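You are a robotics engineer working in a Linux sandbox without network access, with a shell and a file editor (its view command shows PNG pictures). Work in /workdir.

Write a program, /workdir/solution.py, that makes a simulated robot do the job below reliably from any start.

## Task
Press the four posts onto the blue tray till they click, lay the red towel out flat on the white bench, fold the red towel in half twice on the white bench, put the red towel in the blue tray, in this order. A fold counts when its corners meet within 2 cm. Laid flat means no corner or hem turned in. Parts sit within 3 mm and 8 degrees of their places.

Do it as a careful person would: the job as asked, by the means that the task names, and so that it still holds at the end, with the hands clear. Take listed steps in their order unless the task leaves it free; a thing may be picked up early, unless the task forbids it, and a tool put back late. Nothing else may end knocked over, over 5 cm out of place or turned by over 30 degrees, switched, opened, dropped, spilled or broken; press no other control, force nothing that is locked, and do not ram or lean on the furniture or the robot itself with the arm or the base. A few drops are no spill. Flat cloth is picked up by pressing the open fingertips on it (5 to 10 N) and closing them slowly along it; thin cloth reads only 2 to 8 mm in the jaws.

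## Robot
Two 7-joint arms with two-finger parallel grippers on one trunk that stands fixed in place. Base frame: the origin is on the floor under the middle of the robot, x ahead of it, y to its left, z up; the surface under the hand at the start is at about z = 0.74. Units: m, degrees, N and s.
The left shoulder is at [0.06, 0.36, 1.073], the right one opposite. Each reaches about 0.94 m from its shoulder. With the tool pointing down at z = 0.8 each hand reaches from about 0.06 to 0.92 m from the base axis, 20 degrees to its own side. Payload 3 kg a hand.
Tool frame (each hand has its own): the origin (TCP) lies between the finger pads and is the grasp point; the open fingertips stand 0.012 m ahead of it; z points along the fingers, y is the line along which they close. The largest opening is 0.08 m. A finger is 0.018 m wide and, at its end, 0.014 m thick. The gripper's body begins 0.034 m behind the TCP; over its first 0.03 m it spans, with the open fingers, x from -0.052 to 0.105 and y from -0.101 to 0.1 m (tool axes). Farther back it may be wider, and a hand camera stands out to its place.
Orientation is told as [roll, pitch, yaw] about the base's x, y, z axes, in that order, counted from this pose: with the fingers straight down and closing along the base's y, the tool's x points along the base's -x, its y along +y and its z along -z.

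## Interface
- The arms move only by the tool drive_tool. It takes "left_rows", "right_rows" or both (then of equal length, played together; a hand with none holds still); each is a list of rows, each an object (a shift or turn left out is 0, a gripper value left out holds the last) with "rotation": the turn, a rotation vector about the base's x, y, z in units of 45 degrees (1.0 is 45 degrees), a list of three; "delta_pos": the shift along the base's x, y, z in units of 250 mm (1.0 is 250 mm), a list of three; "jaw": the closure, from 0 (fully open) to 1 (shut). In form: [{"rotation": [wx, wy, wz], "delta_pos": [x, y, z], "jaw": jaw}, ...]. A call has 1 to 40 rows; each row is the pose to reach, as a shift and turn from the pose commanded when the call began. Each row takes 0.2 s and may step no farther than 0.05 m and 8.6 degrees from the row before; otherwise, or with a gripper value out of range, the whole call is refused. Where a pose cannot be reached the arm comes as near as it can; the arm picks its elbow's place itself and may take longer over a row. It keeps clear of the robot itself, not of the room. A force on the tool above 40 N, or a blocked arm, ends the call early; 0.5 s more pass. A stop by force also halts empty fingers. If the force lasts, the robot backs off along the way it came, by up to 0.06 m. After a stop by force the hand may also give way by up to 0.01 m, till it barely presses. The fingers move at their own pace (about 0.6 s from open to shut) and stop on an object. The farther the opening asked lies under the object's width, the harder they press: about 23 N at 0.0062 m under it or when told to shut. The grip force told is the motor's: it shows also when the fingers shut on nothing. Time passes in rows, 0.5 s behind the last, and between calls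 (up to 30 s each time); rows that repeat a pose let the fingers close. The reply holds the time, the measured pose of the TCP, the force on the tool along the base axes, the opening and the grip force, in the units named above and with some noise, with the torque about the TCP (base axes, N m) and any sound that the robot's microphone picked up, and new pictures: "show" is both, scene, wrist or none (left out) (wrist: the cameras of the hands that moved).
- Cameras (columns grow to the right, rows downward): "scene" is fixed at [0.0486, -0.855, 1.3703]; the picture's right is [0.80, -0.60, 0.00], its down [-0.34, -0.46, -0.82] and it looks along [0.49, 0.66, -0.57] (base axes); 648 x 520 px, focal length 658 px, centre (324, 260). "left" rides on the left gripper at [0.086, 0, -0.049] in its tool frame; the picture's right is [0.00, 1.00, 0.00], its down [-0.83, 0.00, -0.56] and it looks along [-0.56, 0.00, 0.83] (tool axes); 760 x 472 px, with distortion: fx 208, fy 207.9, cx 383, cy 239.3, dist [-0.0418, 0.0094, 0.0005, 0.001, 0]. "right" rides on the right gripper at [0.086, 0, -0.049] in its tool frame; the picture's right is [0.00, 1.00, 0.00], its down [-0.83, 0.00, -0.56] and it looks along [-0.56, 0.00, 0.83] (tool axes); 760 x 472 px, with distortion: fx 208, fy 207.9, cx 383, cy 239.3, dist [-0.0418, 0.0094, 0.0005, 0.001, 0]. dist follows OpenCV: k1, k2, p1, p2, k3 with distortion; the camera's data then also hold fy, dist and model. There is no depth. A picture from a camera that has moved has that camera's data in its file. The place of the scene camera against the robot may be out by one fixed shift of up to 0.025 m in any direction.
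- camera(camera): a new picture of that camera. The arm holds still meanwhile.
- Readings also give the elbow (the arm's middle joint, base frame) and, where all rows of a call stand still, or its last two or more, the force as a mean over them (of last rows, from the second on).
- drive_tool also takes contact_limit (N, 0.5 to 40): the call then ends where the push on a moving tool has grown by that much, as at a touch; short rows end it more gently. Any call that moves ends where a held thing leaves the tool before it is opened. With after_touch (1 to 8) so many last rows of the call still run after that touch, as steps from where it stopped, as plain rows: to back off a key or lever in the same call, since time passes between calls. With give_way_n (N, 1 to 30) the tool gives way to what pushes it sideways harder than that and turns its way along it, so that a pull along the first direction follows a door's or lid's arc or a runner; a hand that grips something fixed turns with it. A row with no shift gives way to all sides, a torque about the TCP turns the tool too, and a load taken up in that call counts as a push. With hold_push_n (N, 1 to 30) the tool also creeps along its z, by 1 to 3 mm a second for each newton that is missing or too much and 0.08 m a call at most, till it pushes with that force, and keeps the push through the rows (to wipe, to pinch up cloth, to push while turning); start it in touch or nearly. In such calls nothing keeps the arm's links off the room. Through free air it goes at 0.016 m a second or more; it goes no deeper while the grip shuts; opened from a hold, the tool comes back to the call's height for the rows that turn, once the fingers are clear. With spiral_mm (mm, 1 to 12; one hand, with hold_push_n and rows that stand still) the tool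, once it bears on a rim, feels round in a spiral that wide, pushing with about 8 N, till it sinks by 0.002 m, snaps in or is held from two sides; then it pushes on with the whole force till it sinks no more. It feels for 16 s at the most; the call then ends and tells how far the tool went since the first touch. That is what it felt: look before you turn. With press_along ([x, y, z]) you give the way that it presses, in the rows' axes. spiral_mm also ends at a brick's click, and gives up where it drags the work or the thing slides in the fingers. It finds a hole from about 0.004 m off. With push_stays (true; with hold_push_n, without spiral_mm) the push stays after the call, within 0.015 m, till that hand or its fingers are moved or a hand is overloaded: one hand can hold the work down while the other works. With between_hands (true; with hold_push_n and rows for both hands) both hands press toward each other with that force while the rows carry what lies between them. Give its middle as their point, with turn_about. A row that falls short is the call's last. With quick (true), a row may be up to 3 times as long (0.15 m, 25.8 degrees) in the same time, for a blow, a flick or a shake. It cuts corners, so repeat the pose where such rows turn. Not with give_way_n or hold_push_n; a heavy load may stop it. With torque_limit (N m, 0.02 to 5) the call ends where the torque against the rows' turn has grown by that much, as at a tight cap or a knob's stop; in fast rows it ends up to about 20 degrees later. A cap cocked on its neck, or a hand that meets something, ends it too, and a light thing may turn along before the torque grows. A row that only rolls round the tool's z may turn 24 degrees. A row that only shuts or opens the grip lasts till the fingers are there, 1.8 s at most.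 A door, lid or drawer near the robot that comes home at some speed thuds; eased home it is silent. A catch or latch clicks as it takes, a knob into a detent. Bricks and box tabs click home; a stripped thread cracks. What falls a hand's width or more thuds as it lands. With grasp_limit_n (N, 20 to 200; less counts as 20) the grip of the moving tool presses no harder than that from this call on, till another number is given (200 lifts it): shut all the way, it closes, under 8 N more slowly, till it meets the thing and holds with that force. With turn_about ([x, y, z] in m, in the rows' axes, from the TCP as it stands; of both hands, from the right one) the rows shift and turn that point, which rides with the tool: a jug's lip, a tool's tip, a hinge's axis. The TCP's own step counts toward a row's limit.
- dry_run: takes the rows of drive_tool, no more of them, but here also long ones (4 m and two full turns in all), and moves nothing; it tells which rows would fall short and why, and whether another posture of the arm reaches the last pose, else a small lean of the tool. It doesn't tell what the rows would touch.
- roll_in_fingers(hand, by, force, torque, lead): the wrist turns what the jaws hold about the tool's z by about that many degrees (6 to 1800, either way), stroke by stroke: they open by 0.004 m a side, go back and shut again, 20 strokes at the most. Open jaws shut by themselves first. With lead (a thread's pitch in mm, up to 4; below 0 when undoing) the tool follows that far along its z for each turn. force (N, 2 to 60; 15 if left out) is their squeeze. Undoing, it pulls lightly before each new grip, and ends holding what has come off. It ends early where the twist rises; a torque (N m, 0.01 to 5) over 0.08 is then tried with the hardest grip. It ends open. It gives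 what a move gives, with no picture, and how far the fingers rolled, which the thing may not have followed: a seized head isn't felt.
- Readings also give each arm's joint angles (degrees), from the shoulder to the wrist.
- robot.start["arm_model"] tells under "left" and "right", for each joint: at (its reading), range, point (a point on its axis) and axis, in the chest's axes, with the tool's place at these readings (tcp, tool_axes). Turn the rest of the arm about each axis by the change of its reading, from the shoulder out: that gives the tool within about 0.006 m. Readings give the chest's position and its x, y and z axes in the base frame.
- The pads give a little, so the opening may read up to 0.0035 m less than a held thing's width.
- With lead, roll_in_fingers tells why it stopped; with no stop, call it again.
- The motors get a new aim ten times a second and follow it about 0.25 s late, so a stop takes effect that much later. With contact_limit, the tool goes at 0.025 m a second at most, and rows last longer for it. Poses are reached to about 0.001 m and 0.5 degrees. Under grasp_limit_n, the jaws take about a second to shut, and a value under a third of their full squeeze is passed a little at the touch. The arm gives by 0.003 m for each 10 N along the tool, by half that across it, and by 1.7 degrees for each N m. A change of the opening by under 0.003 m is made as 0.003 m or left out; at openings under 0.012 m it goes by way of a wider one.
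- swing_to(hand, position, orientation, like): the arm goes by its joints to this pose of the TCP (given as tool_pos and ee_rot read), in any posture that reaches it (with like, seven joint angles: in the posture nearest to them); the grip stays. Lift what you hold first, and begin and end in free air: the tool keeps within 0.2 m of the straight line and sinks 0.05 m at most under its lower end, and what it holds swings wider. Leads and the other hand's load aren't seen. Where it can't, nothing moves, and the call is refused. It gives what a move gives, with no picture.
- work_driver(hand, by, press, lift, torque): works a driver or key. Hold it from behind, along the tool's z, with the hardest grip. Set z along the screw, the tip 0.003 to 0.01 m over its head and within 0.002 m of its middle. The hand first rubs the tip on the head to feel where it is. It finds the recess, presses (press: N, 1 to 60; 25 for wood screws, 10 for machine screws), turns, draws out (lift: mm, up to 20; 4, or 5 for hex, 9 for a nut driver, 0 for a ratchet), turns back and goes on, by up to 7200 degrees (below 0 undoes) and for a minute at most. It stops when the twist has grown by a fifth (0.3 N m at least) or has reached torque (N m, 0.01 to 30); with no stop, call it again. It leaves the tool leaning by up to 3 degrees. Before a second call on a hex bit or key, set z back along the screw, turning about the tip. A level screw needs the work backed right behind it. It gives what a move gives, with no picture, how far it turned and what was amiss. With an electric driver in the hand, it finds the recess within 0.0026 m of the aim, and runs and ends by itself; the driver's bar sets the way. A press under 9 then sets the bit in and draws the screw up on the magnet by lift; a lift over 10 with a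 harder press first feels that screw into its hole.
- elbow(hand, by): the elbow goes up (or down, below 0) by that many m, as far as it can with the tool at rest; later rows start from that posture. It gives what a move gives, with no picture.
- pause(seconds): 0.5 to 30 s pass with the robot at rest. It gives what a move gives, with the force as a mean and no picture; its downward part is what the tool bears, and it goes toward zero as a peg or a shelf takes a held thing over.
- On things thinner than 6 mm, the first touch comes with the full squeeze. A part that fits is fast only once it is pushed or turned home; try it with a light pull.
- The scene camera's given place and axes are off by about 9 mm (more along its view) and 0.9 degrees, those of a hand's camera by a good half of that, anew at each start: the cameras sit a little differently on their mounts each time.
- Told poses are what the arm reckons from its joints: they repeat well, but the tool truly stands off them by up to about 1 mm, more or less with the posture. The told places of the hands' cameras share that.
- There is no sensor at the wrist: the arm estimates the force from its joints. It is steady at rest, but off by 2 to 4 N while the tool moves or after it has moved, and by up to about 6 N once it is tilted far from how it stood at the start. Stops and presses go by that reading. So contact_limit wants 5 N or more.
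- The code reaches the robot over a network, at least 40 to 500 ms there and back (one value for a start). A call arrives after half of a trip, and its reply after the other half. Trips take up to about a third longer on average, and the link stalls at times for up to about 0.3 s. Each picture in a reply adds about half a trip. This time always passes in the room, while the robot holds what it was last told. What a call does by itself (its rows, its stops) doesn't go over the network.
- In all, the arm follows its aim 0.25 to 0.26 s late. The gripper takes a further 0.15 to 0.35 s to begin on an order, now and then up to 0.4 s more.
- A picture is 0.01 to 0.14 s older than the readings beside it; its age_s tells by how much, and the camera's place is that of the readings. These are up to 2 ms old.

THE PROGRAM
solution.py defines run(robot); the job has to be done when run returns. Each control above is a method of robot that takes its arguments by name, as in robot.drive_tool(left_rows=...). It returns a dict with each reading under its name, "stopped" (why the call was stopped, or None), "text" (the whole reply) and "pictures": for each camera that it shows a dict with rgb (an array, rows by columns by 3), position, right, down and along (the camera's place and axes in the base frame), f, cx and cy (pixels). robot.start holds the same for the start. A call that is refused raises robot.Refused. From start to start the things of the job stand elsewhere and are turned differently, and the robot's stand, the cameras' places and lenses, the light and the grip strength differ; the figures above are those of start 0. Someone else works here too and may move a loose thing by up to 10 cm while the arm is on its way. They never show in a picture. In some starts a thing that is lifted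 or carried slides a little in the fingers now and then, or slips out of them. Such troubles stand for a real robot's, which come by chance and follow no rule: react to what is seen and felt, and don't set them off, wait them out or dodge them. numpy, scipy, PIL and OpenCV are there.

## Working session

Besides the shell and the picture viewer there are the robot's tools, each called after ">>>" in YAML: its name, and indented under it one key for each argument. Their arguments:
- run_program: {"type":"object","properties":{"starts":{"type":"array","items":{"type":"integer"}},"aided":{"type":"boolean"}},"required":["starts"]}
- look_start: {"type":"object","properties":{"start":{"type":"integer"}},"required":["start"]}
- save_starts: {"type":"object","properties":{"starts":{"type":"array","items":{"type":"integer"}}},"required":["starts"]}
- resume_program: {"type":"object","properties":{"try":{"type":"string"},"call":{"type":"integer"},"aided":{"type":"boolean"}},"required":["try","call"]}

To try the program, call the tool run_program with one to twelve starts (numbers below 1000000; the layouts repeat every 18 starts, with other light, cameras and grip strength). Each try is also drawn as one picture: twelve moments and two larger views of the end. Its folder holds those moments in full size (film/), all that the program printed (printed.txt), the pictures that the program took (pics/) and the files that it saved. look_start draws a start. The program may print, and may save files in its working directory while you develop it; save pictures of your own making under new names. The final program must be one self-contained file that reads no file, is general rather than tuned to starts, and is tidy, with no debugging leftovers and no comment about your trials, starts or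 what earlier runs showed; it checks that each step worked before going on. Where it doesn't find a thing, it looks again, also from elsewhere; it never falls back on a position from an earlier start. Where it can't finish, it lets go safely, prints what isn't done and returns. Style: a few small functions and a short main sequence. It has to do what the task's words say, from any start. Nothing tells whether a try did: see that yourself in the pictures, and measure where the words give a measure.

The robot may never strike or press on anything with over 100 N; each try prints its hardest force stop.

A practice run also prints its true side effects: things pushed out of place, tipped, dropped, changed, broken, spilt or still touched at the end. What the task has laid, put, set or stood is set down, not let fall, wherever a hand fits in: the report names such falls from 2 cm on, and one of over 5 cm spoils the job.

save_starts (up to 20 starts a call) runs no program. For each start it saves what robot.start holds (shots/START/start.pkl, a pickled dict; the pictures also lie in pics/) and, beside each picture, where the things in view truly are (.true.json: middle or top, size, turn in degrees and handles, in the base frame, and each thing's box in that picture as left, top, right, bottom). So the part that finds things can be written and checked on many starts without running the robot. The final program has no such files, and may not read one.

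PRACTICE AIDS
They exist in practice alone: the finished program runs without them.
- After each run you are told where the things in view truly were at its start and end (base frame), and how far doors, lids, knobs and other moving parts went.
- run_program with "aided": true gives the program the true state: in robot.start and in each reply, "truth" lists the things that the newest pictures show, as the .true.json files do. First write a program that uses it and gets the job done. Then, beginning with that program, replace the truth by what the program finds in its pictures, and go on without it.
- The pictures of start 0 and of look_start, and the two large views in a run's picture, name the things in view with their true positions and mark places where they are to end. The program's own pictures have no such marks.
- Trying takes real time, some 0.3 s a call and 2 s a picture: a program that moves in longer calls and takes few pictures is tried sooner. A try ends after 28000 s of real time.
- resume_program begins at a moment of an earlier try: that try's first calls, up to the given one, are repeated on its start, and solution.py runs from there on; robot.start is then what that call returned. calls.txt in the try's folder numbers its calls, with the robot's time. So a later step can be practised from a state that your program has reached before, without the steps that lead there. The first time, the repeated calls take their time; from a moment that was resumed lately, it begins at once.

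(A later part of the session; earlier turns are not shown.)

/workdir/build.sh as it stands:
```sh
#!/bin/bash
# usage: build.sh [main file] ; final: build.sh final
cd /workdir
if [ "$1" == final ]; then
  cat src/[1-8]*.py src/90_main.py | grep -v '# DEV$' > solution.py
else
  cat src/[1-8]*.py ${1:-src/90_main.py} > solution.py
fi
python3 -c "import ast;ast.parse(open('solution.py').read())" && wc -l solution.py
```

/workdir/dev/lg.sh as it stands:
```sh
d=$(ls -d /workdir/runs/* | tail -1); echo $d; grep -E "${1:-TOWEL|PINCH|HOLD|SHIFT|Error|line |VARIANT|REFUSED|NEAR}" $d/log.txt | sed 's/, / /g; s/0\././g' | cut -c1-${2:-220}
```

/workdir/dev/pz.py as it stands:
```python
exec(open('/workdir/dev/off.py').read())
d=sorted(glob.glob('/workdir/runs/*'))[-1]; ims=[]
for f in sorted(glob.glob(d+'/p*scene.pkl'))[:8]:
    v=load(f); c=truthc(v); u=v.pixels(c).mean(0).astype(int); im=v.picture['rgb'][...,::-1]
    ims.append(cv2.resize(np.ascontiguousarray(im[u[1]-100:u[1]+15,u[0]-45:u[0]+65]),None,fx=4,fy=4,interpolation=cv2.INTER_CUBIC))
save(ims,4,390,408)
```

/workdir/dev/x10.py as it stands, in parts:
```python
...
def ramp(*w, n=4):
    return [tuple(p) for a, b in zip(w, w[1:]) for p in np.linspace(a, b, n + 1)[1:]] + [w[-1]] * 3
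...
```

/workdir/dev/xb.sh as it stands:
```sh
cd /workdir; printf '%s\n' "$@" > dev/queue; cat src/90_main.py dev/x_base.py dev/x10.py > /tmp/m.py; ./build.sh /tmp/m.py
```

View /workdir/v/a.png

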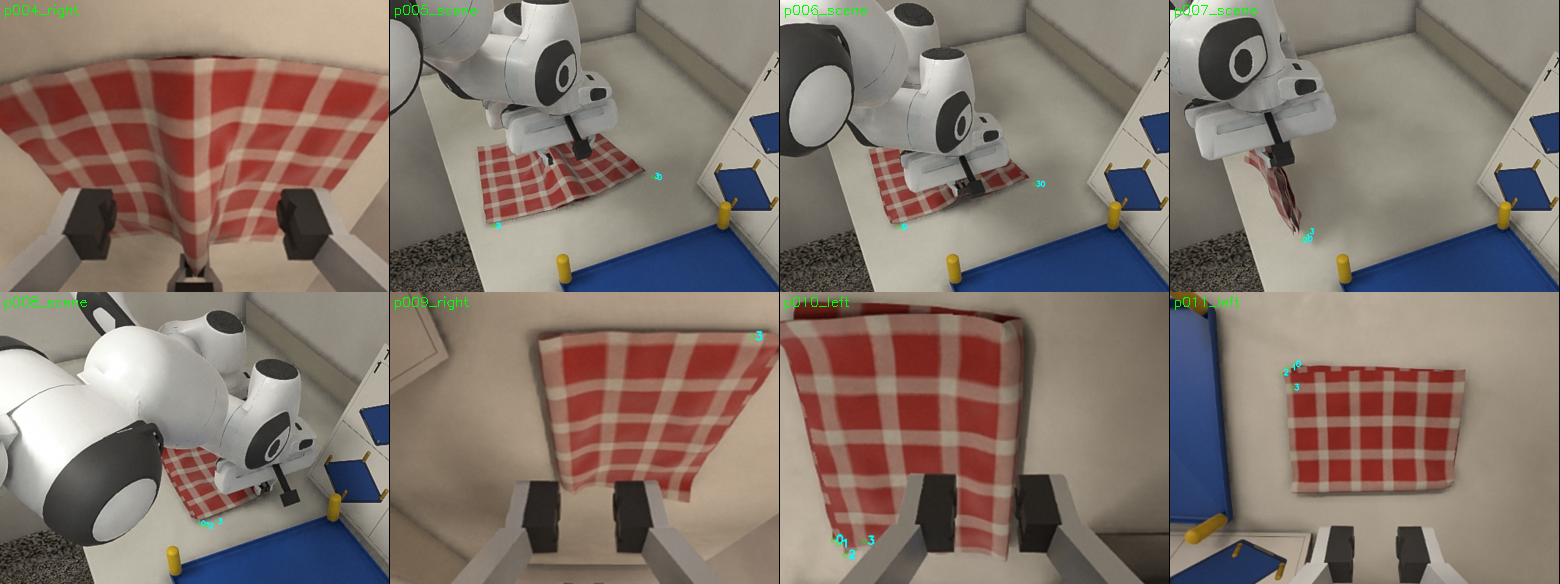

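```bash
cd /workdir && cat >> dev/x10.py <<'EOF'
DOWN = lambda x: [(x + d, h, 0) for d, h in [(.06, .165), (.11, .13), (.15, .095), (.18, .06), (.2, .03), (.215, .012)]]
R3 = [('back', ramp((0, .197, 0), (-.06, .195, 0), n=3)), ('a', DOWN(-.06)), ('b', [(.165, .002, 0), (.175, 0, 0)]), ('c', [(.19, -.001, 0), (.205, -.001, 0), (.22, -.001, 0)]),
      ('d', [(.24, .002, 10), (.26, .004, 22)]), ('e', [(.27, .03, 10), (.27, .05, 0)]), ('f', [(.29, .03, 0), (.31, .006, 0)])]
EOF
tail -12 runs/074_start1/calls.txt | head -5;  bash dev/xb.sh "rolled, dict(legs=R3)"
```

```text
198 402.4 s camera
199 407.8 s drive_tool
200 407.9 s camera
201 409.6 s pause
202 412.2 s drive_tool
1821 solution.py
```

>>> resume_program:
  try: "074_start1"
  call: 201
  aided: true

```text
start 1: the program ran to its end; ended at 422 s after 14 calls; force stops 0; side effects: drying towel is still touched; picture: runs/075_start1/film.png
truly, at the start (base frame, m): blue tray middle [0.63, -0.227, 0.755], turned 88.0 degrees; yellow post middle [0.491, 0.0, 0.75], turned -133.0 degrees; yellow post middle [0.749, 0.073, 0.75], turned 139.0 degrees; yellow post middle [0.622, 0.064, 0.75], turned -41.0 degrees; yellow post middle [0.4, -0.058, 0.75], turned 81.0 degrees; red towel middle [0.621, 0.287, 0.761], its own corners [[0.538, 0.173, 0.741], [0.605, 0.211, 0.742], [0.756, 0.262, 0.741], [0.588, 0.446, 0.741]], 24% lying open; white bench top [0.693, 0.17, 0.74], turned 90.0 degrees; towel tray top [0.63, -0.227, 0.745], turned 88.0 degrees; leaflet middle [0.914, -0.182, 0.873], turned -89.0 degrees
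truly, at the end (base frame, m): blue tray middle [0.631, -0.226, 0.755], turned 88.0 degrees; yellow post middle [0.782, -0.344, 0.784], turned -139.0 degrees; yellow post middle [0.474, -0.336, 0.784], turned 48.0 degrees; yellow post middle [0.48, -0.108, 0.784], turned 119.0 degrees; yellow post middle [0.788, -0.116, 0.784], turned 138.0 degrees; red towel middle [0.675, 0.13, 0.746], its own corners [[0.579, 0.017, 0.745], [0.582, 0.01, 0.745], [0.59, 0.0, 0.749], [0.616, 0.009, 0.741]], 25% lying open; white bench top [0.693, 0.17, 0.74], turned 90.0 degrees; towel tray top [0.631, -0.226, 0.745], turned 88.0 degrees; leaflet middle [0.914, -0.182, 0.873], turned -89.0 degrees
```

```bash
cd /workdir; bash dev/lg.sh 'TOWEL|HOLD|PINCH|TAKEN|STAGE|Error|File|RECT|NEAR|stopp|Refus| t .*right' 200; sed -i 's/u\[0\]-45:u\[0\]+65/u[0]-30:u[0]+100/; s/u\[1\]-100:u\[1\]+15/u[1]-90:u[1]+15/; s/390,408/390,315/' dev/pz.py; python3 dev/pz.py
```

```text
/workdir/runs/075_start1
 139   t 412.2 right [.3683 .01 .9509 9.4 -.1] F [-.6 -.3 .8] w .0036 36.1 q [2.0 -1.0 3.0 14.0 1.0 42.0 -41.0]
 140 TOWEL back [[.375 .013 .774] [.371 .009 .785] [.364 -.003 .791] [.379 .013 .792]] .06 .966 {'01': 6 '02': 19 '03': 4 '12': 14 '13': 9 '23': 22}
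 150   t 414.2 right [.5823 .0104 .7685 9.4 -.1] F [-.6 -.7 .4] w .0036 35.7 q [2.0 44.0 16.0 104.0 -2.0 35.0 -43.0]
 152 TOWEL a [[.433 .017 .745] [.436 .01 .745] [.44 -.001 .75] [.474 .009 .741]] .24 .784 {'01': 8 '02': 19 '03': 42 '12': 12 '13': 38 '23': 35}
 157   t 415.3 right [.6037 .0111 .7575 9.4 .2] F [-1.2 -.8 5.4] w .0036 36.1 q [2.0 48.0 16.0 99.0 -19.0 37.0 -44.0]
 159 TOWEL b [[.447 .019 .745] [.45 .012 .745] [.455 .0 .748] [.485 .01 .741]] .24 .778 {'01': 8 '02': 21 '03': 39 '12': 13 '13': 35 '23': 32}
 164   t 416.7 right [.6485 .0116 .7571 9.4 .2] F [-2.3 1.6 6.8] w .0036 36.0 q [19.0 53.0 15.0 88.0 -19.0 41.0 -47.0]
 165 TOWEL c [[.491 .02 .745] [.494 .013 .745] [.5 .001 .748] [.53 .011 .741]] .24 .777 {'01': 8 '02': 21 '03': 40 '12': 13 '13': 36 '23': 32}
 177   t 418.6 right [.6876 .0095 .7577 9.6 .0] F [1.3 -.3 6.7] w .0036 35.6 q [22.0 82.0 19.0 29.0 -9.0 89.0 -61.0]
 178 TOWEL d [[.527 .018 .745] [.53 .011 .745] [.536 .0 .75] [.564 .009 .741]] .24 .777 {'01': 8 '02': 20 '03': 38 '12': 13 '13': 34 '23': 29}
 190   t 42.8 right [.6987 .0133 .803 9.2 .2] F [-1.2 .4 .8] w .0036 35.6 q [23.0 55.0 1.0 75.0 -1.0 51.0 -55.0]
 192 TOWEL e [[.554 .018 .745] [.557 .011 .745] [.564 .0 .75] [.591 .009 .741]] .22 .818 {'01': 8 '02': 21 '03': 38 '12': 13 '13': 34 '23': 28}
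 196   t 422.0 right [.7388 .0132 .7639 9.7 .1] F [-.1 -.7 1.3] w .0036 36.1 q [24.0 68.0 9.0 57.0 -1.0 56.0 -58.0]
 198 TOWEL f [[.579 .017 .745] [.582 .01 .745] [.59 .0 .749] [.616 .009 .741]] .25 .778 {'01': 8 '02': 20 '03': 38 '12': 13 '13': 34 '23': 28}
```

View /workdir/v/a.png

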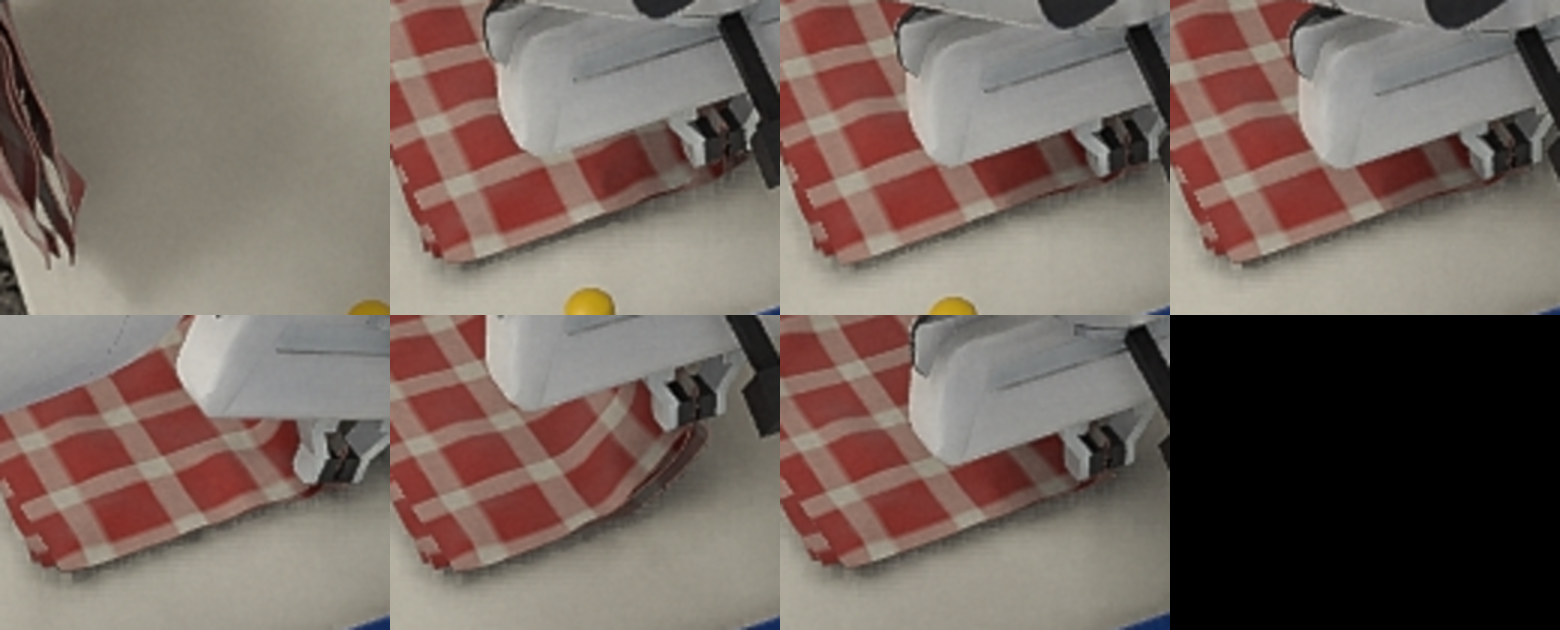

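```bash
cd /workdir && wc -l src/*.py && cat build.sh && ls dev && ls | head -30
```

```text
  371 src/10_core.py
    7 src/15_dev.py
  233 src/20_vision.py
  224 src/30_posts.py
   95 src/40_outline.py
  244 src/50_cloth.py
  189 src/60_towel.py
  145 src/70_fold.py
   81 src/80_tray.py
   51 src/90_main.py
 1640 total
#!/bin/bash
# usage: build.sh [main file] ; final: build.sh final
cd /workdir
if [ "$1" == final ]; then
  cat src/[1-8]*.py src/90_main.py | grep -v '# DEV$' > solution.py
else
  cat src/[1-8]*.py ${1:-src/90_main.py} > solution.py
fi
python3 -c "import ast;ast.parse(open('solution.py').read())" && wc -l solution.py
all.sh
base0.py
fe.py
feas.py
fitik.py
geo.py
grid.py
kin.py
lg.sh
line50.py
line60.py
m1.py
m_posts.py
mont.py
off.py
old50.py
old60.py
pads.py
pe.py
pv.py
pw.py
pz.py
queue
seq.py
show.py
sm.py
src_061
st.py
sub.py
t1.py
t2.py
t3.py
t4.py
t5.py
tA.py
tB.py
tC.py
tD.py
tE.py
tF.py
tG.py
tH.py
tI.py
tJ.py
tK.py
tL.py
tM.py
tN.py
tO.py
tP.py
tQ.py
tR.py
tcal.py
tdiag.py
tleaf.py
tout.py
tplan.py
tshape.py
tshow.py
tvis.py
vis.py
w50.py
w60.py
wrist.py
x1.py
x10.py
x2.py
x3.py
x4.py
x5.py
x6.py
x7.py
x8.py
x9.py
x_base.py
x_fold.py
xb.sh
y50.py
y60.py
z50.py
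z60.py
build.sh
dev
pics
runs
shots
solution.py
src
start0
v
```

```bash
cd /workdir && cat src/10_core.py src/15_dev.py src/20_vision.py
```

```text
"""Fit four posts to a tray, spread a towel, fold it twice and lay it in the tray.

A pose is (x, y, z, yaw, tilt): the TCP's place, the turn about the vertical and the lean about
the line along which the fingers close. Units are m, degrees, N and s.
"""
import itertools
from collections import namedtuple

import cv2
import numpy as np
from scipy.ndimage import minimum_filter1d
from scipy.optimize import least_squares
from scipy.spatial import cKDTree
from scipy.spatial.transform import Rotation
import pickle, time, traceback  # DEV

BENCH = 0.74
BENCH_DEPTH, BENCH_LEFT = 0.67, 1.01  # its depth, and how far it runs on to the left of the tray
TRAY_HALF = np.array([0.125, 0.165])
TRAY_FLOOR, TRAY_RIM, PIN_TOP = BENCH + 0.005, BENCH + 0.016, BENCH + 0.03
PINS = np.array([(1, 1), (1, -1), (-1, -1), (-1, 1)]) * [0.1147, 0.1547]
POST_LENGTH, POST_RADIUS = 0.055, 0.0102
LEAFLET_HALF, LEAFLET_HEIGHT, LEAFLET_SLOPE = 0.21, 0.27, 57
TOWEL = np.array([0.35, 0.5])
T0, LIMIT = time.time(), [3000]  # DEV
def log(*a): print('%4.0f' % (time.time() - T0), *[np.round(x, 4).tolist() if isinstance(x, (np.ndarray, float, np.floating)) else x for x in a], file=open('log.txt', 'a'))  # DEV
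def keep(name, thing, n=[0]): n[0] += 1; pickle.dump(thing, open(f'p{n[0]:03d}_{name}.pkl', 'wb')); log('kept', n[0], name)  # DEV


class Unfinished(Exception):
    """A step of the job could not be done."""


# ---------------------------------------------------------------- geometry

def heading(yaw):
    return np.array([np.cos(np.radians(yaw)), np.sin(np.radians(yaw))])


def bearing(vector):
    return np.degrees(np.arctan2(vector[1], vector[0]))


def unit(vector):
    return vector / max(np.linalg.norm(vector), 1e-9)


def wrap(angle):
    return (angle + 180) % 360 - 180


def spin(yaw):
    """The 2 x 2 matrix of a turn in the bench's plane."""
    return np.column_stack([heading(yaw), heading(yaw + 90)])


def tool_axes(pose, roll=0):
    pose = np.asarray(pose, float)
    angles = np.stack([np.zeros(pose.shape[:-1]) + roll, pose[..., 4], pose[..., 3]], -1)
    return Rotation.from_euler('xyz', angles, degrees=True).as_matrix() * [-1, 1, -1]


def raised(pose, height):
    return np.asarray(pose, float) + [0, 0, height, 0, 0]


def densify(ways, step, turn):
    """Cut ways (count, waypoints, 5) into equally many short steps; the first pose is left out."""
    poses = []
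    for a, b in zip(ways.swapaxes(0, 1), ways.swapaxes(0, 1)[1:]):
        need = max(np.linalg.norm((b - a)[:, :3], axis=1).max() / step,
                   np.linalg.norm((b - a)[:, 3:], axis=1).max() / turn, 1)
        count = int(np.ceil(need))
        poses += [a + (b - a) * k / count for k in range(1, count + 1)]
    return np.stack(poses, 1)


# ---------------------------------------------------------------- the arms

# Spheres (x, y, z, radius in the tool's frame) that cover the hand, its camera and the wrist.
HAND = np.array([(0, y, z, r) for y in (-.078, -.04, 0, .04, .078) for z, r in ((-.056, .023), (-.082, .031))]
                + [(-.04, 0, -.067, .017), (-.04, 0, -.088, .017), (.095, 0, -.069, .019), (.06, 0, -.085, .012),
                   (0, .05, -.13, .045), (0, -.05, -.13, .045), (0, 0, -.15, .055), (0, 0, -.2, .06), (0, 0, -.25, .06)])
CAMERA = np.array([0.086, 0, -0.049])
MAX_OPENING = 0.08
# Postures from which the search for joint angles sets out.
POSTURES = np.array([(-swivel, 25, swivel, 110, twist, 50, roll) for swivel, twist in ((0, 0), (30, -60), (-30, 60), (0, 80), (0, -80))
                     for roll in (-150, -45, 60)], float)


def gap_between(ours, theirs, radii):
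    """The least gap between the spheres of two arms. The links count slimmer here, for the robot guards them itself."""
    radii = np.minimum(radii, .07)
    return (np.linalg.norm(ours[:, :, None] - theirs[:, None], axis=3) - radii[:, None] - radii).min((1, 2)) - .012


class Arm:
    """One arm: its latest readings, its kinematics and the correction of its camera's mount."""

    def __init__(self, cell, name):
        model, chest = cell.robot.start['arm_model'][name], np.array(cell.robot.start['chest position'])
        self.cell, self.name, self.side = cell, name, 1 if name == 'left' else -1
        self.zero = np.array(model['at'])
        self.low, self.high = np.array(model['range']).T + [[7], [-7]]
        self.low[3], self.high[3], self.low[5] = 38, self.high[3] + 3, -8
        self.points, self.axes = np.array(model['point']) + chest, np.array(model['axis'])
        self.tcp, self.frame = np.array(model['tcp']) + chest, np.array(model['tool_axes']).T
        self.shoulder = self.points[0, :2]
        self.mount = np.zeros(6)
        self.yaw, self.aim = 0.0, None

    def read(self, what):
        return np.array(self.cell.readings[f'{self.name}_{what}'], float)

    @property
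    def pose(self):
        _, tilt, yaw = self.read('ee_rot')
        return np.array([*self.read('tool_pos'), self.yaw + wrap(yaw - self.yaw), tilt])

    @property
    def origin(self):
        """The place and the tool axes that rows count from: those last commanded if known, else those measured."""
        if self.aim is not None and np.linalg.norm((self.aim - self.pose)[:3]) < .005:
            return self.aim[:3], tool_axes(self.aim)
        return self.pose[:3], tool_axes(self.pose, self.read('ee_rot')[0])

    @property
    def other(self):
        return self.cell.right if self is self.cell.left else self.cell.left

    def forward(self, joints):
        """TCPs, tool axes, joint points and joint axes for many sets of joint angles."""
        turn, shift = np.tile(np.eye(3), (len(joints), 1, 1)), np.zeros((len(joints), 3))
        points, axes = [], []
        for point, axis, change in zip(self.points, self.axes, (joints - self.zero).T):
            points.append(turn @ point + shift)
            axes.append(turn @ axis)
            turn = turn @ Rotation.from_rotvec(np.outer(change, axis), degrees=True).as_matrix()
            shift = points[-1] - turn @ point
        return turn @ self.tcp + shift, turn @ self.frame, np.stack(points, 1), np.stack(axes, 1)

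    def inverse(self, poses, joints, rounds=4):
        """Joint angles that reach the poses by the least change from those given; and which poses are reached."""
        wanted = tool_axes(poses)
        for left in range(rounds, -1, -1):
            tcp, frame, points, axes = self.forward(joints)
            twist = Rotation.from_matrix(wanted @ frame.swapaxes(1, 2)).as_rotvec()
            error = np.hstack([poses[:, :3] - tcp, .25 * twist])
            if not left:
                return joints, np.linalg.norm(error, axis=1) < .002
            jacobian = np.concatenate([np.cross(axes, tcp[:, None] - points), .25 * axes], 2)
            change = jacobian @ np.linalg.solve(jacobian.swapaxes(1, 2) @ jacobian + 2e-4 * np.eye(6), error[..., None])
            change = np.degrees(change[..., 0])
            joints = np.clip(joints + change / np.maximum(1, np.abs(change).max(1)[:, None] / 25), self.low, self.high)

    def spheres(self, joints, opening):
        """Centres and radii of spheres round the fingers, the hand and the forearm."""
        fingers = [(0, side * (opening / 2 + out), z, r) for side in (-1, 1)
                   for out, z, r in ((.007, .001, .009), (.012, -.02, .012))]
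        hand = np.vstack([fingers, HAND])
        tcp, frame, points, axes = self.forward(joints)
        wrist, elbow, across = points[:, 5], points[:, 3], .07 * axes[:, 5]
        links = [wrist, wrist + across, wrist - across, .7 * wrist + .3 * elbow, .35 * wrist + .65 * elbow, elbow]
        centres = np.hstack([tcp[:, None] + hand[:, :3] @ frame.swapaxes(1, 2), np.stack(links, 1)])
        return centres, np.r_[hand[:, 3], .085, .075, .075, .1, .09, .11]

    def discomfort(self, joints, opening, margin=.001, alone=False):
        """How near postures come to things and to the joints' limits: infinite where the arm would touch."""
        centres, radii = self.spheres(joints, opening)
        gaps = self.cell.clearance(centres) - radii
        if not alone:
            others = self.other.spheres(self.other.read('joint angles')[None], MAX_OPENING)[0]
            gaps = np.where(gap_between(centres, others, radii)[:, None] > 0, gaps, 0)
        slack = np.minimum(joints - self.low, self.high - joints).min(1)
        strain = np.maximum(0, 1 - slack / 25) + np.maximum(0, np.abs(joints[:, 2]) / 40 - .5)
        strain += np.maximum(0, 1 - gaps[:, 4:14].min(1) / .03) + 2 * np.maximum(0, 1 - gaps[:, 18:].min(1) / .05)
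        return np.where(gaps.min(1) > margin, strain, np.inf)

    def rate(self, ways, joints, opening=MAX_OPENING, alone=False):
        """The worst discomfort along each way, begun in its own posture; infinite where the arm can't follow."""
        costs, joints = np.zeros(len(ways)), joints.copy()
        for poses in densify(ways, .04, 12).swapaxes(0, 1):
            alive = np.isfinite(costs)
            if alive.any():
                joints[alive], reached = self.inverse(poses[alive], joints[alive])
                here = np.where(reached, self.discomfort(joints[alive], opening, alone=alone), np.inf)
                costs[alive] = np.maximum(costs[alive], here)
        return costs

    def rate_swings(self, postures):
        """The cost of going by the joints from the present posture to each of others."""
        start, costs = self.read('joint angles'), np.zeros(len(postures))
        ends = self.forward(np.vstack([start, postures]))[0]
        for part in np.arange(.1, .95, .1):
            joints = start + part * (postures - start)
            tcp = self.forward(joints)[0]
            astray = np.linalg.norm(tcp - (1 - part) * ends[0] - part * ends[1:], axis=1) > .18
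            astray |= tcp[:, 2] < np.minimum(ends[0, 2], ends[1:, 2]) - .04
            costs[astray | np.isinf(self.discomfort(joints, MAX_OPENING, margin=.02, alone=True))] = np.inf
        return costs + np.abs(postures - start).max(1) / 200

    def plan(self, ways, extra=0, swing=True, worst=4, count=4, **options):
        """Postures in which to begin some of the ways, as (cost, posture, way), the best first."""
        ways = np.array([[way[0], *way] for way in ways], float)
        extra = np.repeat(np.zeros(len(ways)) + extra, len(POSTURES))
        ways, seeds = np.repeat(ways, len(POSTURES), 0), np.tile(POSTURES, (len(ways), 1))
        seeds[:, 0] -= self.side * bearing((ways[:, 0, :2] - self.shoulder).T)
        postures, reached = self.inverse(ways[:, 0], seeds, rounds=20)
        costs = np.where(reached, extra, np.inf)
        if reached.any():
            costs[reached] += self.rate(ways[reached], postures[reached], **options)
        good = costs - extra < worst
        costs[~good] = np.inf
        if good.any() and swing:
            costs[good] += self.rate_swings(postures[good])
        log('plan', self.name, len(ways), reached.sum(), good.sum(), np.isfinite(costs).sum(), costs.min(), 'q', postures[costs.argmin()].round())  # DEV
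        return [(costs[k], postures[k], ways[k, 1:]) for k in np.argsort(costs)[:count] if np.isfinite(costs[k])]

    def swing(self, ways, **options):
        """Swing to the first pose of the handiest of several ways, and return that way; or None."""
        way = self.take_up(self.plan(ways, **options))
        if way is None and self.pose[2] < 1.04 and self.plan(ways, swing=False, **options):
            self.park()
            way = self.take_up(self.plan(ways, **options))
        return way

    def take_up(self, plans):
        for _, posture, way in plans:
            try:
                reply = self.cell.call('swing_to', hand=self.name, position=way[0, :3].tolist(), like=posture.tolist(),
                                       orientation=[0.0, float(way[0, 4]), float(wrap(way[0, 3]))])
            except self.cell.robot.Refused as e:  # DEV
                log('REFUSED', e); continue  # DEV
            except self.cell.robot.Refused:
                continue
            self.yaw, self.aim = way[0, 3], None if reply['stopped'] else way[0]
            return None if reply['stopped'] else way
        return None

    def reach(self, plan):
        """Swing into a planned posture, at once or by way of a high place. Tells whether it got there."""
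        for via in (None, self.home, np.array([*(self.home + plan[2][0])[:2] / 2, *self.home[2:]])):
            if via is not None:
                self.swing([[via]])
            if np.isfinite(self.rate_swings(plan[1][None])[0]) and self.take_up([plan]) is not None:
                return True
        return False

    @property
    def home(self):
        return np.array([.42, self.cell.tray[1] + (.72 if self.side > 0 else -.05), 1.05, 0, 15])

    def park(self):
        """Take the hand up and to its own side of the work."""
        if np.linalg.norm((self.pose - self.home)[:3]) < .01 or self.take_up(self.plan([[self.home]])) is not None:
            return
        self.move([[*self.pose[:2], max(1, self.pose[2]), self.pose[3], 15]])
        if self.take_up(self.plan([[self.home]]) + self.plan([[self.home]], swing=False)) is None:
            raise Unfinished(f'the {self.name} hand could not be moved aside')

    def move(self, way, **options):
        return self.cell.drive({self: way}, **options)

    def set_jaws(self, openings, **options):
        rows = [{'jaw': float(1 - opening / MAX_OPENING)} for opening in openings]
        return self.cell.call('drive_tool', **{f'{self.name}_rows': rows}, **options)

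    def look(self):
        picture = self.cell.call('camera', camera=self.name)['pictures'][self.name]
        keep(self.name, (picture, self.cell.readings.get('truth'), self.mount, self.pose))  # DEV
        return View(picture, self.mount)

    def look_at(self, spot, distance, yaws=(0,), tilts=(15, 0, -15, -30)):
        """A picture of a spot on the bench, from as steep above as the arm can manage; or None."""
        ways, extra = [], []
        for yaw, tilt in itertools.product(yaws, tilts):
            axes = tool_axes([0, 0, 0, yaw, tilt])
            eye = np.array([*spot, BENCH]) - distance * axes @ [-.36, 0, .93]
            ways.append([(*(eye - axes @ CAMERA), yaw, tilt)])
            extra.append((tilts[0] - tilt) / 15)
        return None if self.swing(ways, extra=extra) is None else self.look()


class Cell:
    """The robot and what is known of the things round it."""

    def __init__(self, robot):
        self.robot, self.readings = robot, dict(robot.start)
        self.left, self.right = Arm(self, 'left'), Arm(self, 'right')
        self.tray = self.leaflet = self.heap = self.front = self.end = None
        self.loose, self.fitted = [], []

    def call(self, control, **arguments):
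        if time.time() - T0 > LIMIT[0]: raise TimeoutError('real time is up')  # DEV
        reply = getattr(self.robot, control)(**arguments)
        self.readings.update(reply)
        if reply.get('stopped') or 'hold_push_n' in arguments:
< truncated lines 298-330 >
...arms, paths)):
                return {**reply, 'stopped': 'the arm fell short'}

    def pins(self):
        return self.tray[:2] + PINS @ spin(self.tray[2]).T

    def beside_tray(self, spots):
        """How far spots lie outside the tray's outline (below 0 inside)."""
        return (np.abs((spots - self.tray[:2]) @ spin(self.tray[2])) - TRAY_HALF).max(-1)

    def before_leaflet(self, spots, z):
        if self.leaflet is None:
            return np.ones(spots.shape[:-1])
        behind, aside = np.moveaxis((spots - self.leaflet[:2]) @ spin(self.leaflet[2]), -1, 0)
        up, out = heading(LEAFLET_SLOPE)
        beyond = np.maximum(np.abs(aside) - LEAFLET_HALF, z - BENCH - LEAFLET_HEIGHT)
        return np.maximum(up * (z - BENCH) - out * behind, beyond) - .004

    def from_heap(self, spots):
        return self.heap.query(spots)[0] if self.heap else np.ones(spots.shape[:-1])

    def clearance(self, points):
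        """Distance of points from the bench, the walls and the rigid things on the bench."""
        spots, z = points[..., :2], points[..., 2]
        gaps = [z - BENCH, self.before_leaflet(spots, z), np.hypot(self.from_heap(spots), np.maximum(z - BENCH - .02, 0))]
        for arm in (self.left, self.right):
            gaps.append(np.hypot(np.linalg.norm(spots - arm.shoulder, axis=-1), np.maximum(z - 1.1, 0)) - .115)
        if self.front is not None:
            gaps += [self.front + BENCH_DEPTH - spots[..., 0], self.end - spots[..., 1]]
        if self.tray is not None:
            outside = self.beside_tray(spots)
            gaps += [np.hypot(np.maximum(np.abs(outside + .002) - .002, 0), np.maximum(z - TRAY_RIM, 0)),
                     np.maximum(outside, z - TRAY_FLOOR)]
            for index, pin in enumerate(self.pins()):
                top, radius = (TRAY_RIM + .047, .011) if index in self.fitted else (PIN_TOP - .008, .009)
                gaps.append(np.hypot(np.linalg.norm(spots - pin, axis=-1), np.maximum(z - top, 0)) - radius)
        for post in self.loose:
            along, across = np.moveaxis((spots - post[:2]) @ spin(post[2]), -1, 0)
            gaps.append(np.sqrt(np.maximum(np.abs(along) - .02, 0) ** 2 + across ** 2 + (z - BENCH - .01) ** 2) - .011)
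        return np.minimum.reduce(gaps)


def towel_truth(cell, tag=''):  # DEV
    for t in cell.readings.get('truth') or []:  # DEV
        if t['name'] == 'red towel':  # DEV
            c = np.array(t['own_corners']); d = lambda i, j: round(float(np.linalg.norm((c[i] - c[j])[:2])) * 1000)  # DEV
            log('TOWEL', tag, c, t.get('lies_open'), t.get('top_z'), {f'{i}{j}': d(i, j) for i, j in itertools.combinations(range(4), 2) if d(i, j) < 100 and abs(c[i,2]-c[j,2]) < .1}); cell.mid = np.array(t['centre'][:2]); return c  # DEV
def scene(cell, tag=''):  # DEV
    p = cell.call('camera', camera='scene')['pictures']['scene']; keep('scene', (p, cell.readings.get('truth'), np.zeros(6), np.zeros(5))); return towel_truth(cell, tag)  # DEV
# ---------------------------------------------------------------- pictures

class View:
    """A white-balanced picture and the camera that took it."""

    def __init__(self, picture, mount=np.zeros(6)):
        self.picture = picture
        rgb = cv2.GaussianBlur(picture['rgb'].astype(np.float32), (0, 0), .6) + 1
        grey = rgb[(rgb.min(2) > .65 * rgb.max(2)) & (rgb[..., 1] > 60)]
        self.rgb = rgb / np.median(grey / grey[:, 1:2], 0) if len(grey) else rgb
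        self.lens = np.array([[picture['f'], 0, picture['cx']], [0, picture.get('fy', picture['f']), picture['cy']],
                              [0, 0, 1]], float)
        self.distortion = np.array(picture.get('dist', np.zeros(5)), float)
        self.correct(mount)

    def correct(self, mount):
        """Place the camera by its told pose and a correction (shift, turn) in its own axes."""
        told = np.column_stack([self.picture[key] for key in ('right', 'down', 'along')])
        self.eye = self.picture['position'] + told @ mount[:3]
        self.axes = told @ Rotation.from_rotvec(mount[3:]).as_matrix()

    def pixels(self, points):
        local = (np.asarray(points) - self.eye) @ self.axes
        x, y = np.moveaxis(local[..., :2] / np.maximum(local[..., 2:], 1e-3), -1, 0)
        k1, k2, p1, p2, _ = self.distortion
        square = x * x + y * y
        gain = 1 + k1 * square + k2 * square ** 2
        bent = np.stack([x * gain + 2 * p1 * x * y + p2 * (square + 2 * x * x),
                         y * gain + 2 * p2 * x * y + p1 * (square + 2 * y * y)], -1)
        return bent * np.diag(self.lens)[:2] + self.lens[:2, 2]

    def spots(self, pixels, z=BENCH):
        """Where the rays through pixels meet the level z."""
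        flat = cv2.undistortPoints(np.reshape(pixels, (-1, 1, 2)).astype(float), self.lens, self.distortion)[:, 0]
        rays = np.c_[flat, np.ones(len(flat))] @ self.axes.T
        return self.eye[:2] + rays[:, :2] * (z - self.eye[2]) / np.minimum(rays[:, 2:], -1e-3)

    def sample(self, points):
        """The colours at a grid (rows, columns, 3) of points; 0 outside the picture."""
        return cv2.remap(self.rgb, self.pixels(points).astype(np.float32), None, cv2.INTER_LINEAR)

    def outlines(self, has_colour, least=25):
        mask = has_colour(cv2.resize(self.rgb, None, fx=2, fy=2)).astype(np.uint8)
        found = cv2.findContours(mask, cv2.RETR_EXTERNAL, cv2.CHAIN_APPROX_NONE)[0]
        return [outline[:, 0] / 2 - .25 for outline in found if cv2.contourArea(outline) >= 4 * least]

    def holds(self, outline):
        return outline.min() > 1 and (outline.max(0) < np.array(self.rgb.shape[1::-1]) - 2).all()


def is_yellow(rgb):
    r, g, b = np.moveaxis(rgb, -1, 0)
    return (g - b > .3 * g) & (g > .62 * r) & (r > 25) & (r > .95 * g)


def is_blue(rgb):
    r, g, b = np.moveaxis(rgb, -1, 0)
    return (b - r > .27 * b) & (b > 1.12 * g) & (b > 18)


def box_round(spots):
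    """Middle, long side, short side and direction of the long side of the least rectangle round spots."""
    middle, (a, b), yaw = cv2.minAreaRect((1000 * spots).astype(np.float32))
    return np.array(middle) / 1000, max(a, b) / 1000, min(a, b) / 1000, yaw + 90 * (b > a)


def area_of(spots):
    return cv2.contourArea((1000 * spots).astype(np.float32)) / 1e6


def rings(profile, angles=range(0, 360, 15)):
    """Points on circles (place along x, radius) about the x axis; angles count from the top."""
    return np.array([[(x, *(radius * heading(angle))[::-1]) for angle in angles] for x, radius in profile])


# A post's surface, with its socket toward +x.
POST = rings([(POST_LENGTH / 2, POST_RADIUS)] + [(-POST_LENGTH / 2 + .006 * (1 - heading(a)[1]), POST_RADIUS * heading(a)[0])
                                                 for a in (0, 20, 40, 60, 75, 90)]).reshape(-1, 3)
FAN = np.column_stack([heading(angle) for angle in range(0, 360, 15)])


def lying(post, points=POST, floor=BENCH):
    """Points of a post that lies at (x, y, direction of its socket), in the base frame."""
    return np.concatenate([points[..., :2] @ spin(post[2]).T + post[:2], points[..., 2:] + floor + POST_RADIUS], -1)


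def overhang(view, outline, points):
    """By how many pixels the picture of a convex body stands out over an outline, in each direction."""
    return (view.pixels(points) @ FAN).max(0) - (outline @ FAN).max(0)


def socket_signs(view, post, floor):
    """How plainly the picture shows this post's ring, and its hole where that faces the camera."""
    facing = int(bearing([view.eye[2] - floor, (view.eye[:2] - post[:2]) @ heading(post[2] + 90)]))
    skin = rings([(x, POST_RADIUS) for x in np.arange(.005, .0181, .0005)], range(facing - 40, facing + 41, 8))
    shade = view.sample(lying(post, skin, floor))[..., 0].mean(1) + 1
    ring = (1 - 2 * shade[5:-5] / (shade[:-10] + shade[10:])).max()
    hole = lying(post, rings([(POST_LENGTH / 2, .002)]), floor)
    shown = unit(view.eye - hole[0, 0])[:2] @ heading(post[2])
    darkness = 1 - view.sample(hole)[..., 0].mean() / np.median(shade)
    return min(ring, .04), np.clip(shown - .15, 0, .3) * (darkness - .18 - .4 * shown)


def find_posts(cell, view):
    """The posts that lie in full view, as (pose, outline, how sure its direction is)."""
    found = []
    for outline in filter(view.holds, view.outlines(is_yellow)):
        middle, length, _, yaw = box_round(view.spots(outline, BENCH + POST_RADIUS))
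        if not .04 < length < .11 or cell.clearance(np.r_[middle, BENCH + .03]) < -.012 or middle[1] < cell.tray[1] - .3:
            continue
        if any(np.linalg.norm(view.spots(outline, TRAY_RIM + .03) - cell.pins()[pin], axis=1).min() < .016 for pin in cell.fitted):
            continue
        floor = floor_at(cell, middle)
        fits = [least_squares(lambda post: overhang(view, outline, lying(post, floor=floor)), [*middle, yaw + flip],
                              x_scale=[.001, .001, 3], max_nfev=12) for flip in (0, 180)]
        signs = [sum(socket_signs(view, fit.x, floor)) - .15 * fit.fun.std() for fit in fits]
        best = fits[int(np.argmax(signs))]
        size = np.linalg.norm(np.ptp(outline, axis=0))
        if best.fun.std() < .3 + .022 * size and abs(best.fun.mean()) < .6 + .03 * size:
            found.append((best.x, outline, abs(signs[0] - signs[1])))
    return found


def floor_at(cell, spot):
    return TRAY_FLOOR if cell.tray is not None and cell.beside_tray(spot) < 0 else BENCH


def find_tray(view):
    """The tray's middle and the direction of its short sides, or None."""
    for outline in sorted(view.outlines(is_blue, 800), key=len, reverse=True):
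        spots = view.spots(outline, TRAY_RIM - .004)
        middle, length, width, yaw = box_round(spots)
        if np.abs([width, length] - 2 * TRAY_HALF).max() < .028 and area_of(spots) > .75 * length * width:
            return np.array([*middle, yaw + 90])
    return None


def find_leaflet(view):
    """The middle of the leaflet's foot and the way it leans, from the two blue figures low on it; or None."""
    figures = []
    for outline in filter(view.holds, view.outlines(is_blue, 80)):
        spots = view.spots(outline, BENCH + .055)
        if .004 < area_of(spots) < .04:
            moments = cv2.moments(outline.astype(np.float32))
            figures.append(view.spots([moments['m10'] / moments['m00'], moments['m01'] / moments['m00']], BENCH + .055)[0])
    for left, right in sorted(itertools.permutations(figures, 2), key=lambda pair: pair[0][0] + pair[1][0]):
        yaw = wrap(bearing(left - right) - 90)
        if abs(np.linalg.norm(left - right) - .202) < .018 and abs(yaw) < 30:
            return np.array([*((left + right) / 2 - .035 * heading(yaw)), yaw])
    return None


def level_grid(xs, ys, z=BENCH):
    return np.stack(np.meshgrid(xs, ys, [z], indexing='ij'), -1)[:, :, 0]


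def find_front(view, y):
    """The x of the bench's front edge near y: the first long, sharp step from the dark floor to the bright top."""
    xs = np.arange(.2, .62, .002)
    shade = np.log(view.sample(level_grid(xs, np.arange(y - .25, y + .25, .004)))[..., 1] + 5)
    smooth = cv2.blur(shade, (9, 3))
    grain = cv2.blur(np.abs(shade - cv2.blur(shade, (5, 5))), (9, 3))
    plain = np.median(smooth - 8 * grain, axis=1)
    seen = np.median(shade, axis=1) > np.log(6)
    return xs[4 + np.argmax((plain[8:] - plain[:-8]) * seen[:-8])]


def find_end(cell, view):
    """The y of the bench's left edge, by the wall: the sharpest step into shade there."""
    ys = cell.tray[1] + BENCH_LEFT + np.arange(-.04, .2, .002)
    shade = np.log(view.sample(level_grid(cell.front + np.arange(.03, .45, .004), ys))[..., 1] + 5)
    steps = np.median(np.where(shade[:, 6:] > np.log(6), shade[:, :-6] - shade[:, 6:], 0), axis=0)
    log('end', ys[3 + steps.argmax()], steps.max())  # DEV
    return ys[3 + steps.argmax()] if steps.max() > .12 else cell.end


def find_pin(view, guess):
    """The place of the bare pin near a guess: a grey disc amid the blue. Or None."""
    steps = np.arange(-32, 33) * .0005
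    r, _, b = np.moveaxis(view.sample(level_grid(guess[0] + steps, guess[1] + steps, PIN_TOP - .002)), -1, 0)
    blue = np.clip((b - r) / (b + 1) / .45, 0, 1).astype(np.float32)
    radii = np.hypot(*np.meshgrid(steps[17:-17], steps[17:-17]))
    disc, ring = radii < .0038, (radii > .0045) & (radii < .007)
    match = cv2.matchTemplate(blue, (ring / ring.sum() - disc / disc.sum()).astype(np.float32), cv2.TM_CCORR)
    log('pin match', match.max())  # DEV
    return guess + steps[15:-15][list(np.unravel_index(match.argmax(), match.shape))] if match.max() > .36 else None


def shows_yellow(view, points):
    """Whether a post's colour fills the places of a grid of points in the picture."""
    return np.mean(is_yellow(view.sample(points))) > .9


def find_heap(cell, view):
    """The spots that the crumpled towel covers, as a tree to search; or None."""
    spots = level_grid(cell.front + np.arange(0, BENCH_DEPTH, .004), np.arange(cell.tray[1], cell.end, .004), BENCH + .015)
    r, g, _ = np.moveaxis(view.sample(spots), -1, 0)
    red = cv2.morphologyEx(((r > 1.6 * g) & (r > 20)).astype(np.uint8), cv2.MORPH_OPEN, np.ones((2, 2)))
    red = cv2.morphologyEx(red, cv2.MORPH_CLOSE, np.ones((7, 7))) > 0
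    return cKDTree(spots[red][:, :2]) if red.any() else None


def calibrate(cell, views):
    """Correct the mounts of the hands' cameras so that all their views agree on where the posts lie."""
    arms = list(views)
    sights = [(arms.index(arm), view, *sight) for arm in arms for view in views[arm] for sight in find_posts(cell, view)]
    posts, matched = [], []
    for camera, view, post, outline, _ in sorted(sights, key=lambda sight: -sight[4]):
        gaps = [np.linalg.norm(post[:2] - known[:2]) for known in posts]
        if min(gaps, default=1) > .03:
            posts.append(post)
            gaps.append(0)
        matched.append((camera, view, int(np.argmin(gaps)), outline))

    def errors(x):
        parts = [x[:12] / np.tile([.004, .004, .006, .006, .006, .006], 2)]
        for camera, view, index, outline in matched:
            view.correct(x[6 * camera:6 * camera + 6])
            ahead, behind = overhang(view, outline, lying(x[12 + 3 * index:15 + 3 * index])).reshape(2, -1)
            parts += [ahead - behind, .2 * (ahead + behind - np.mean(ahead + behind))]
        return np.concatenate(parts)

    scale = np.r_[np.tile([.001] * 3 + [.003] * 3, 2), np.tile([.001, .001, 3], len(posts))]
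    x = least_squares(errors, np.r_[np.zeros(12), np.ravel(posts)], loss='soft_l1', x_scale=scale, max_nfev=25).x
    for camera, arm in enumerate(arms):
        arm.mount = x[6 * camera:6 * camera + 6]
        for view in views[arm]:
            view.correct(arm.mount)
    counts = np.bincount([index for _, _, index, _ in matched], minlength=len(posts))
    log('calibrated', x[:12], counts, x[12:].reshape(-1, 3))  # DEV
    return [x[12 + 3 * index:15 + 3 * index] for index in np.argsort(-counts)[:4] if counts[index] > 1]
```

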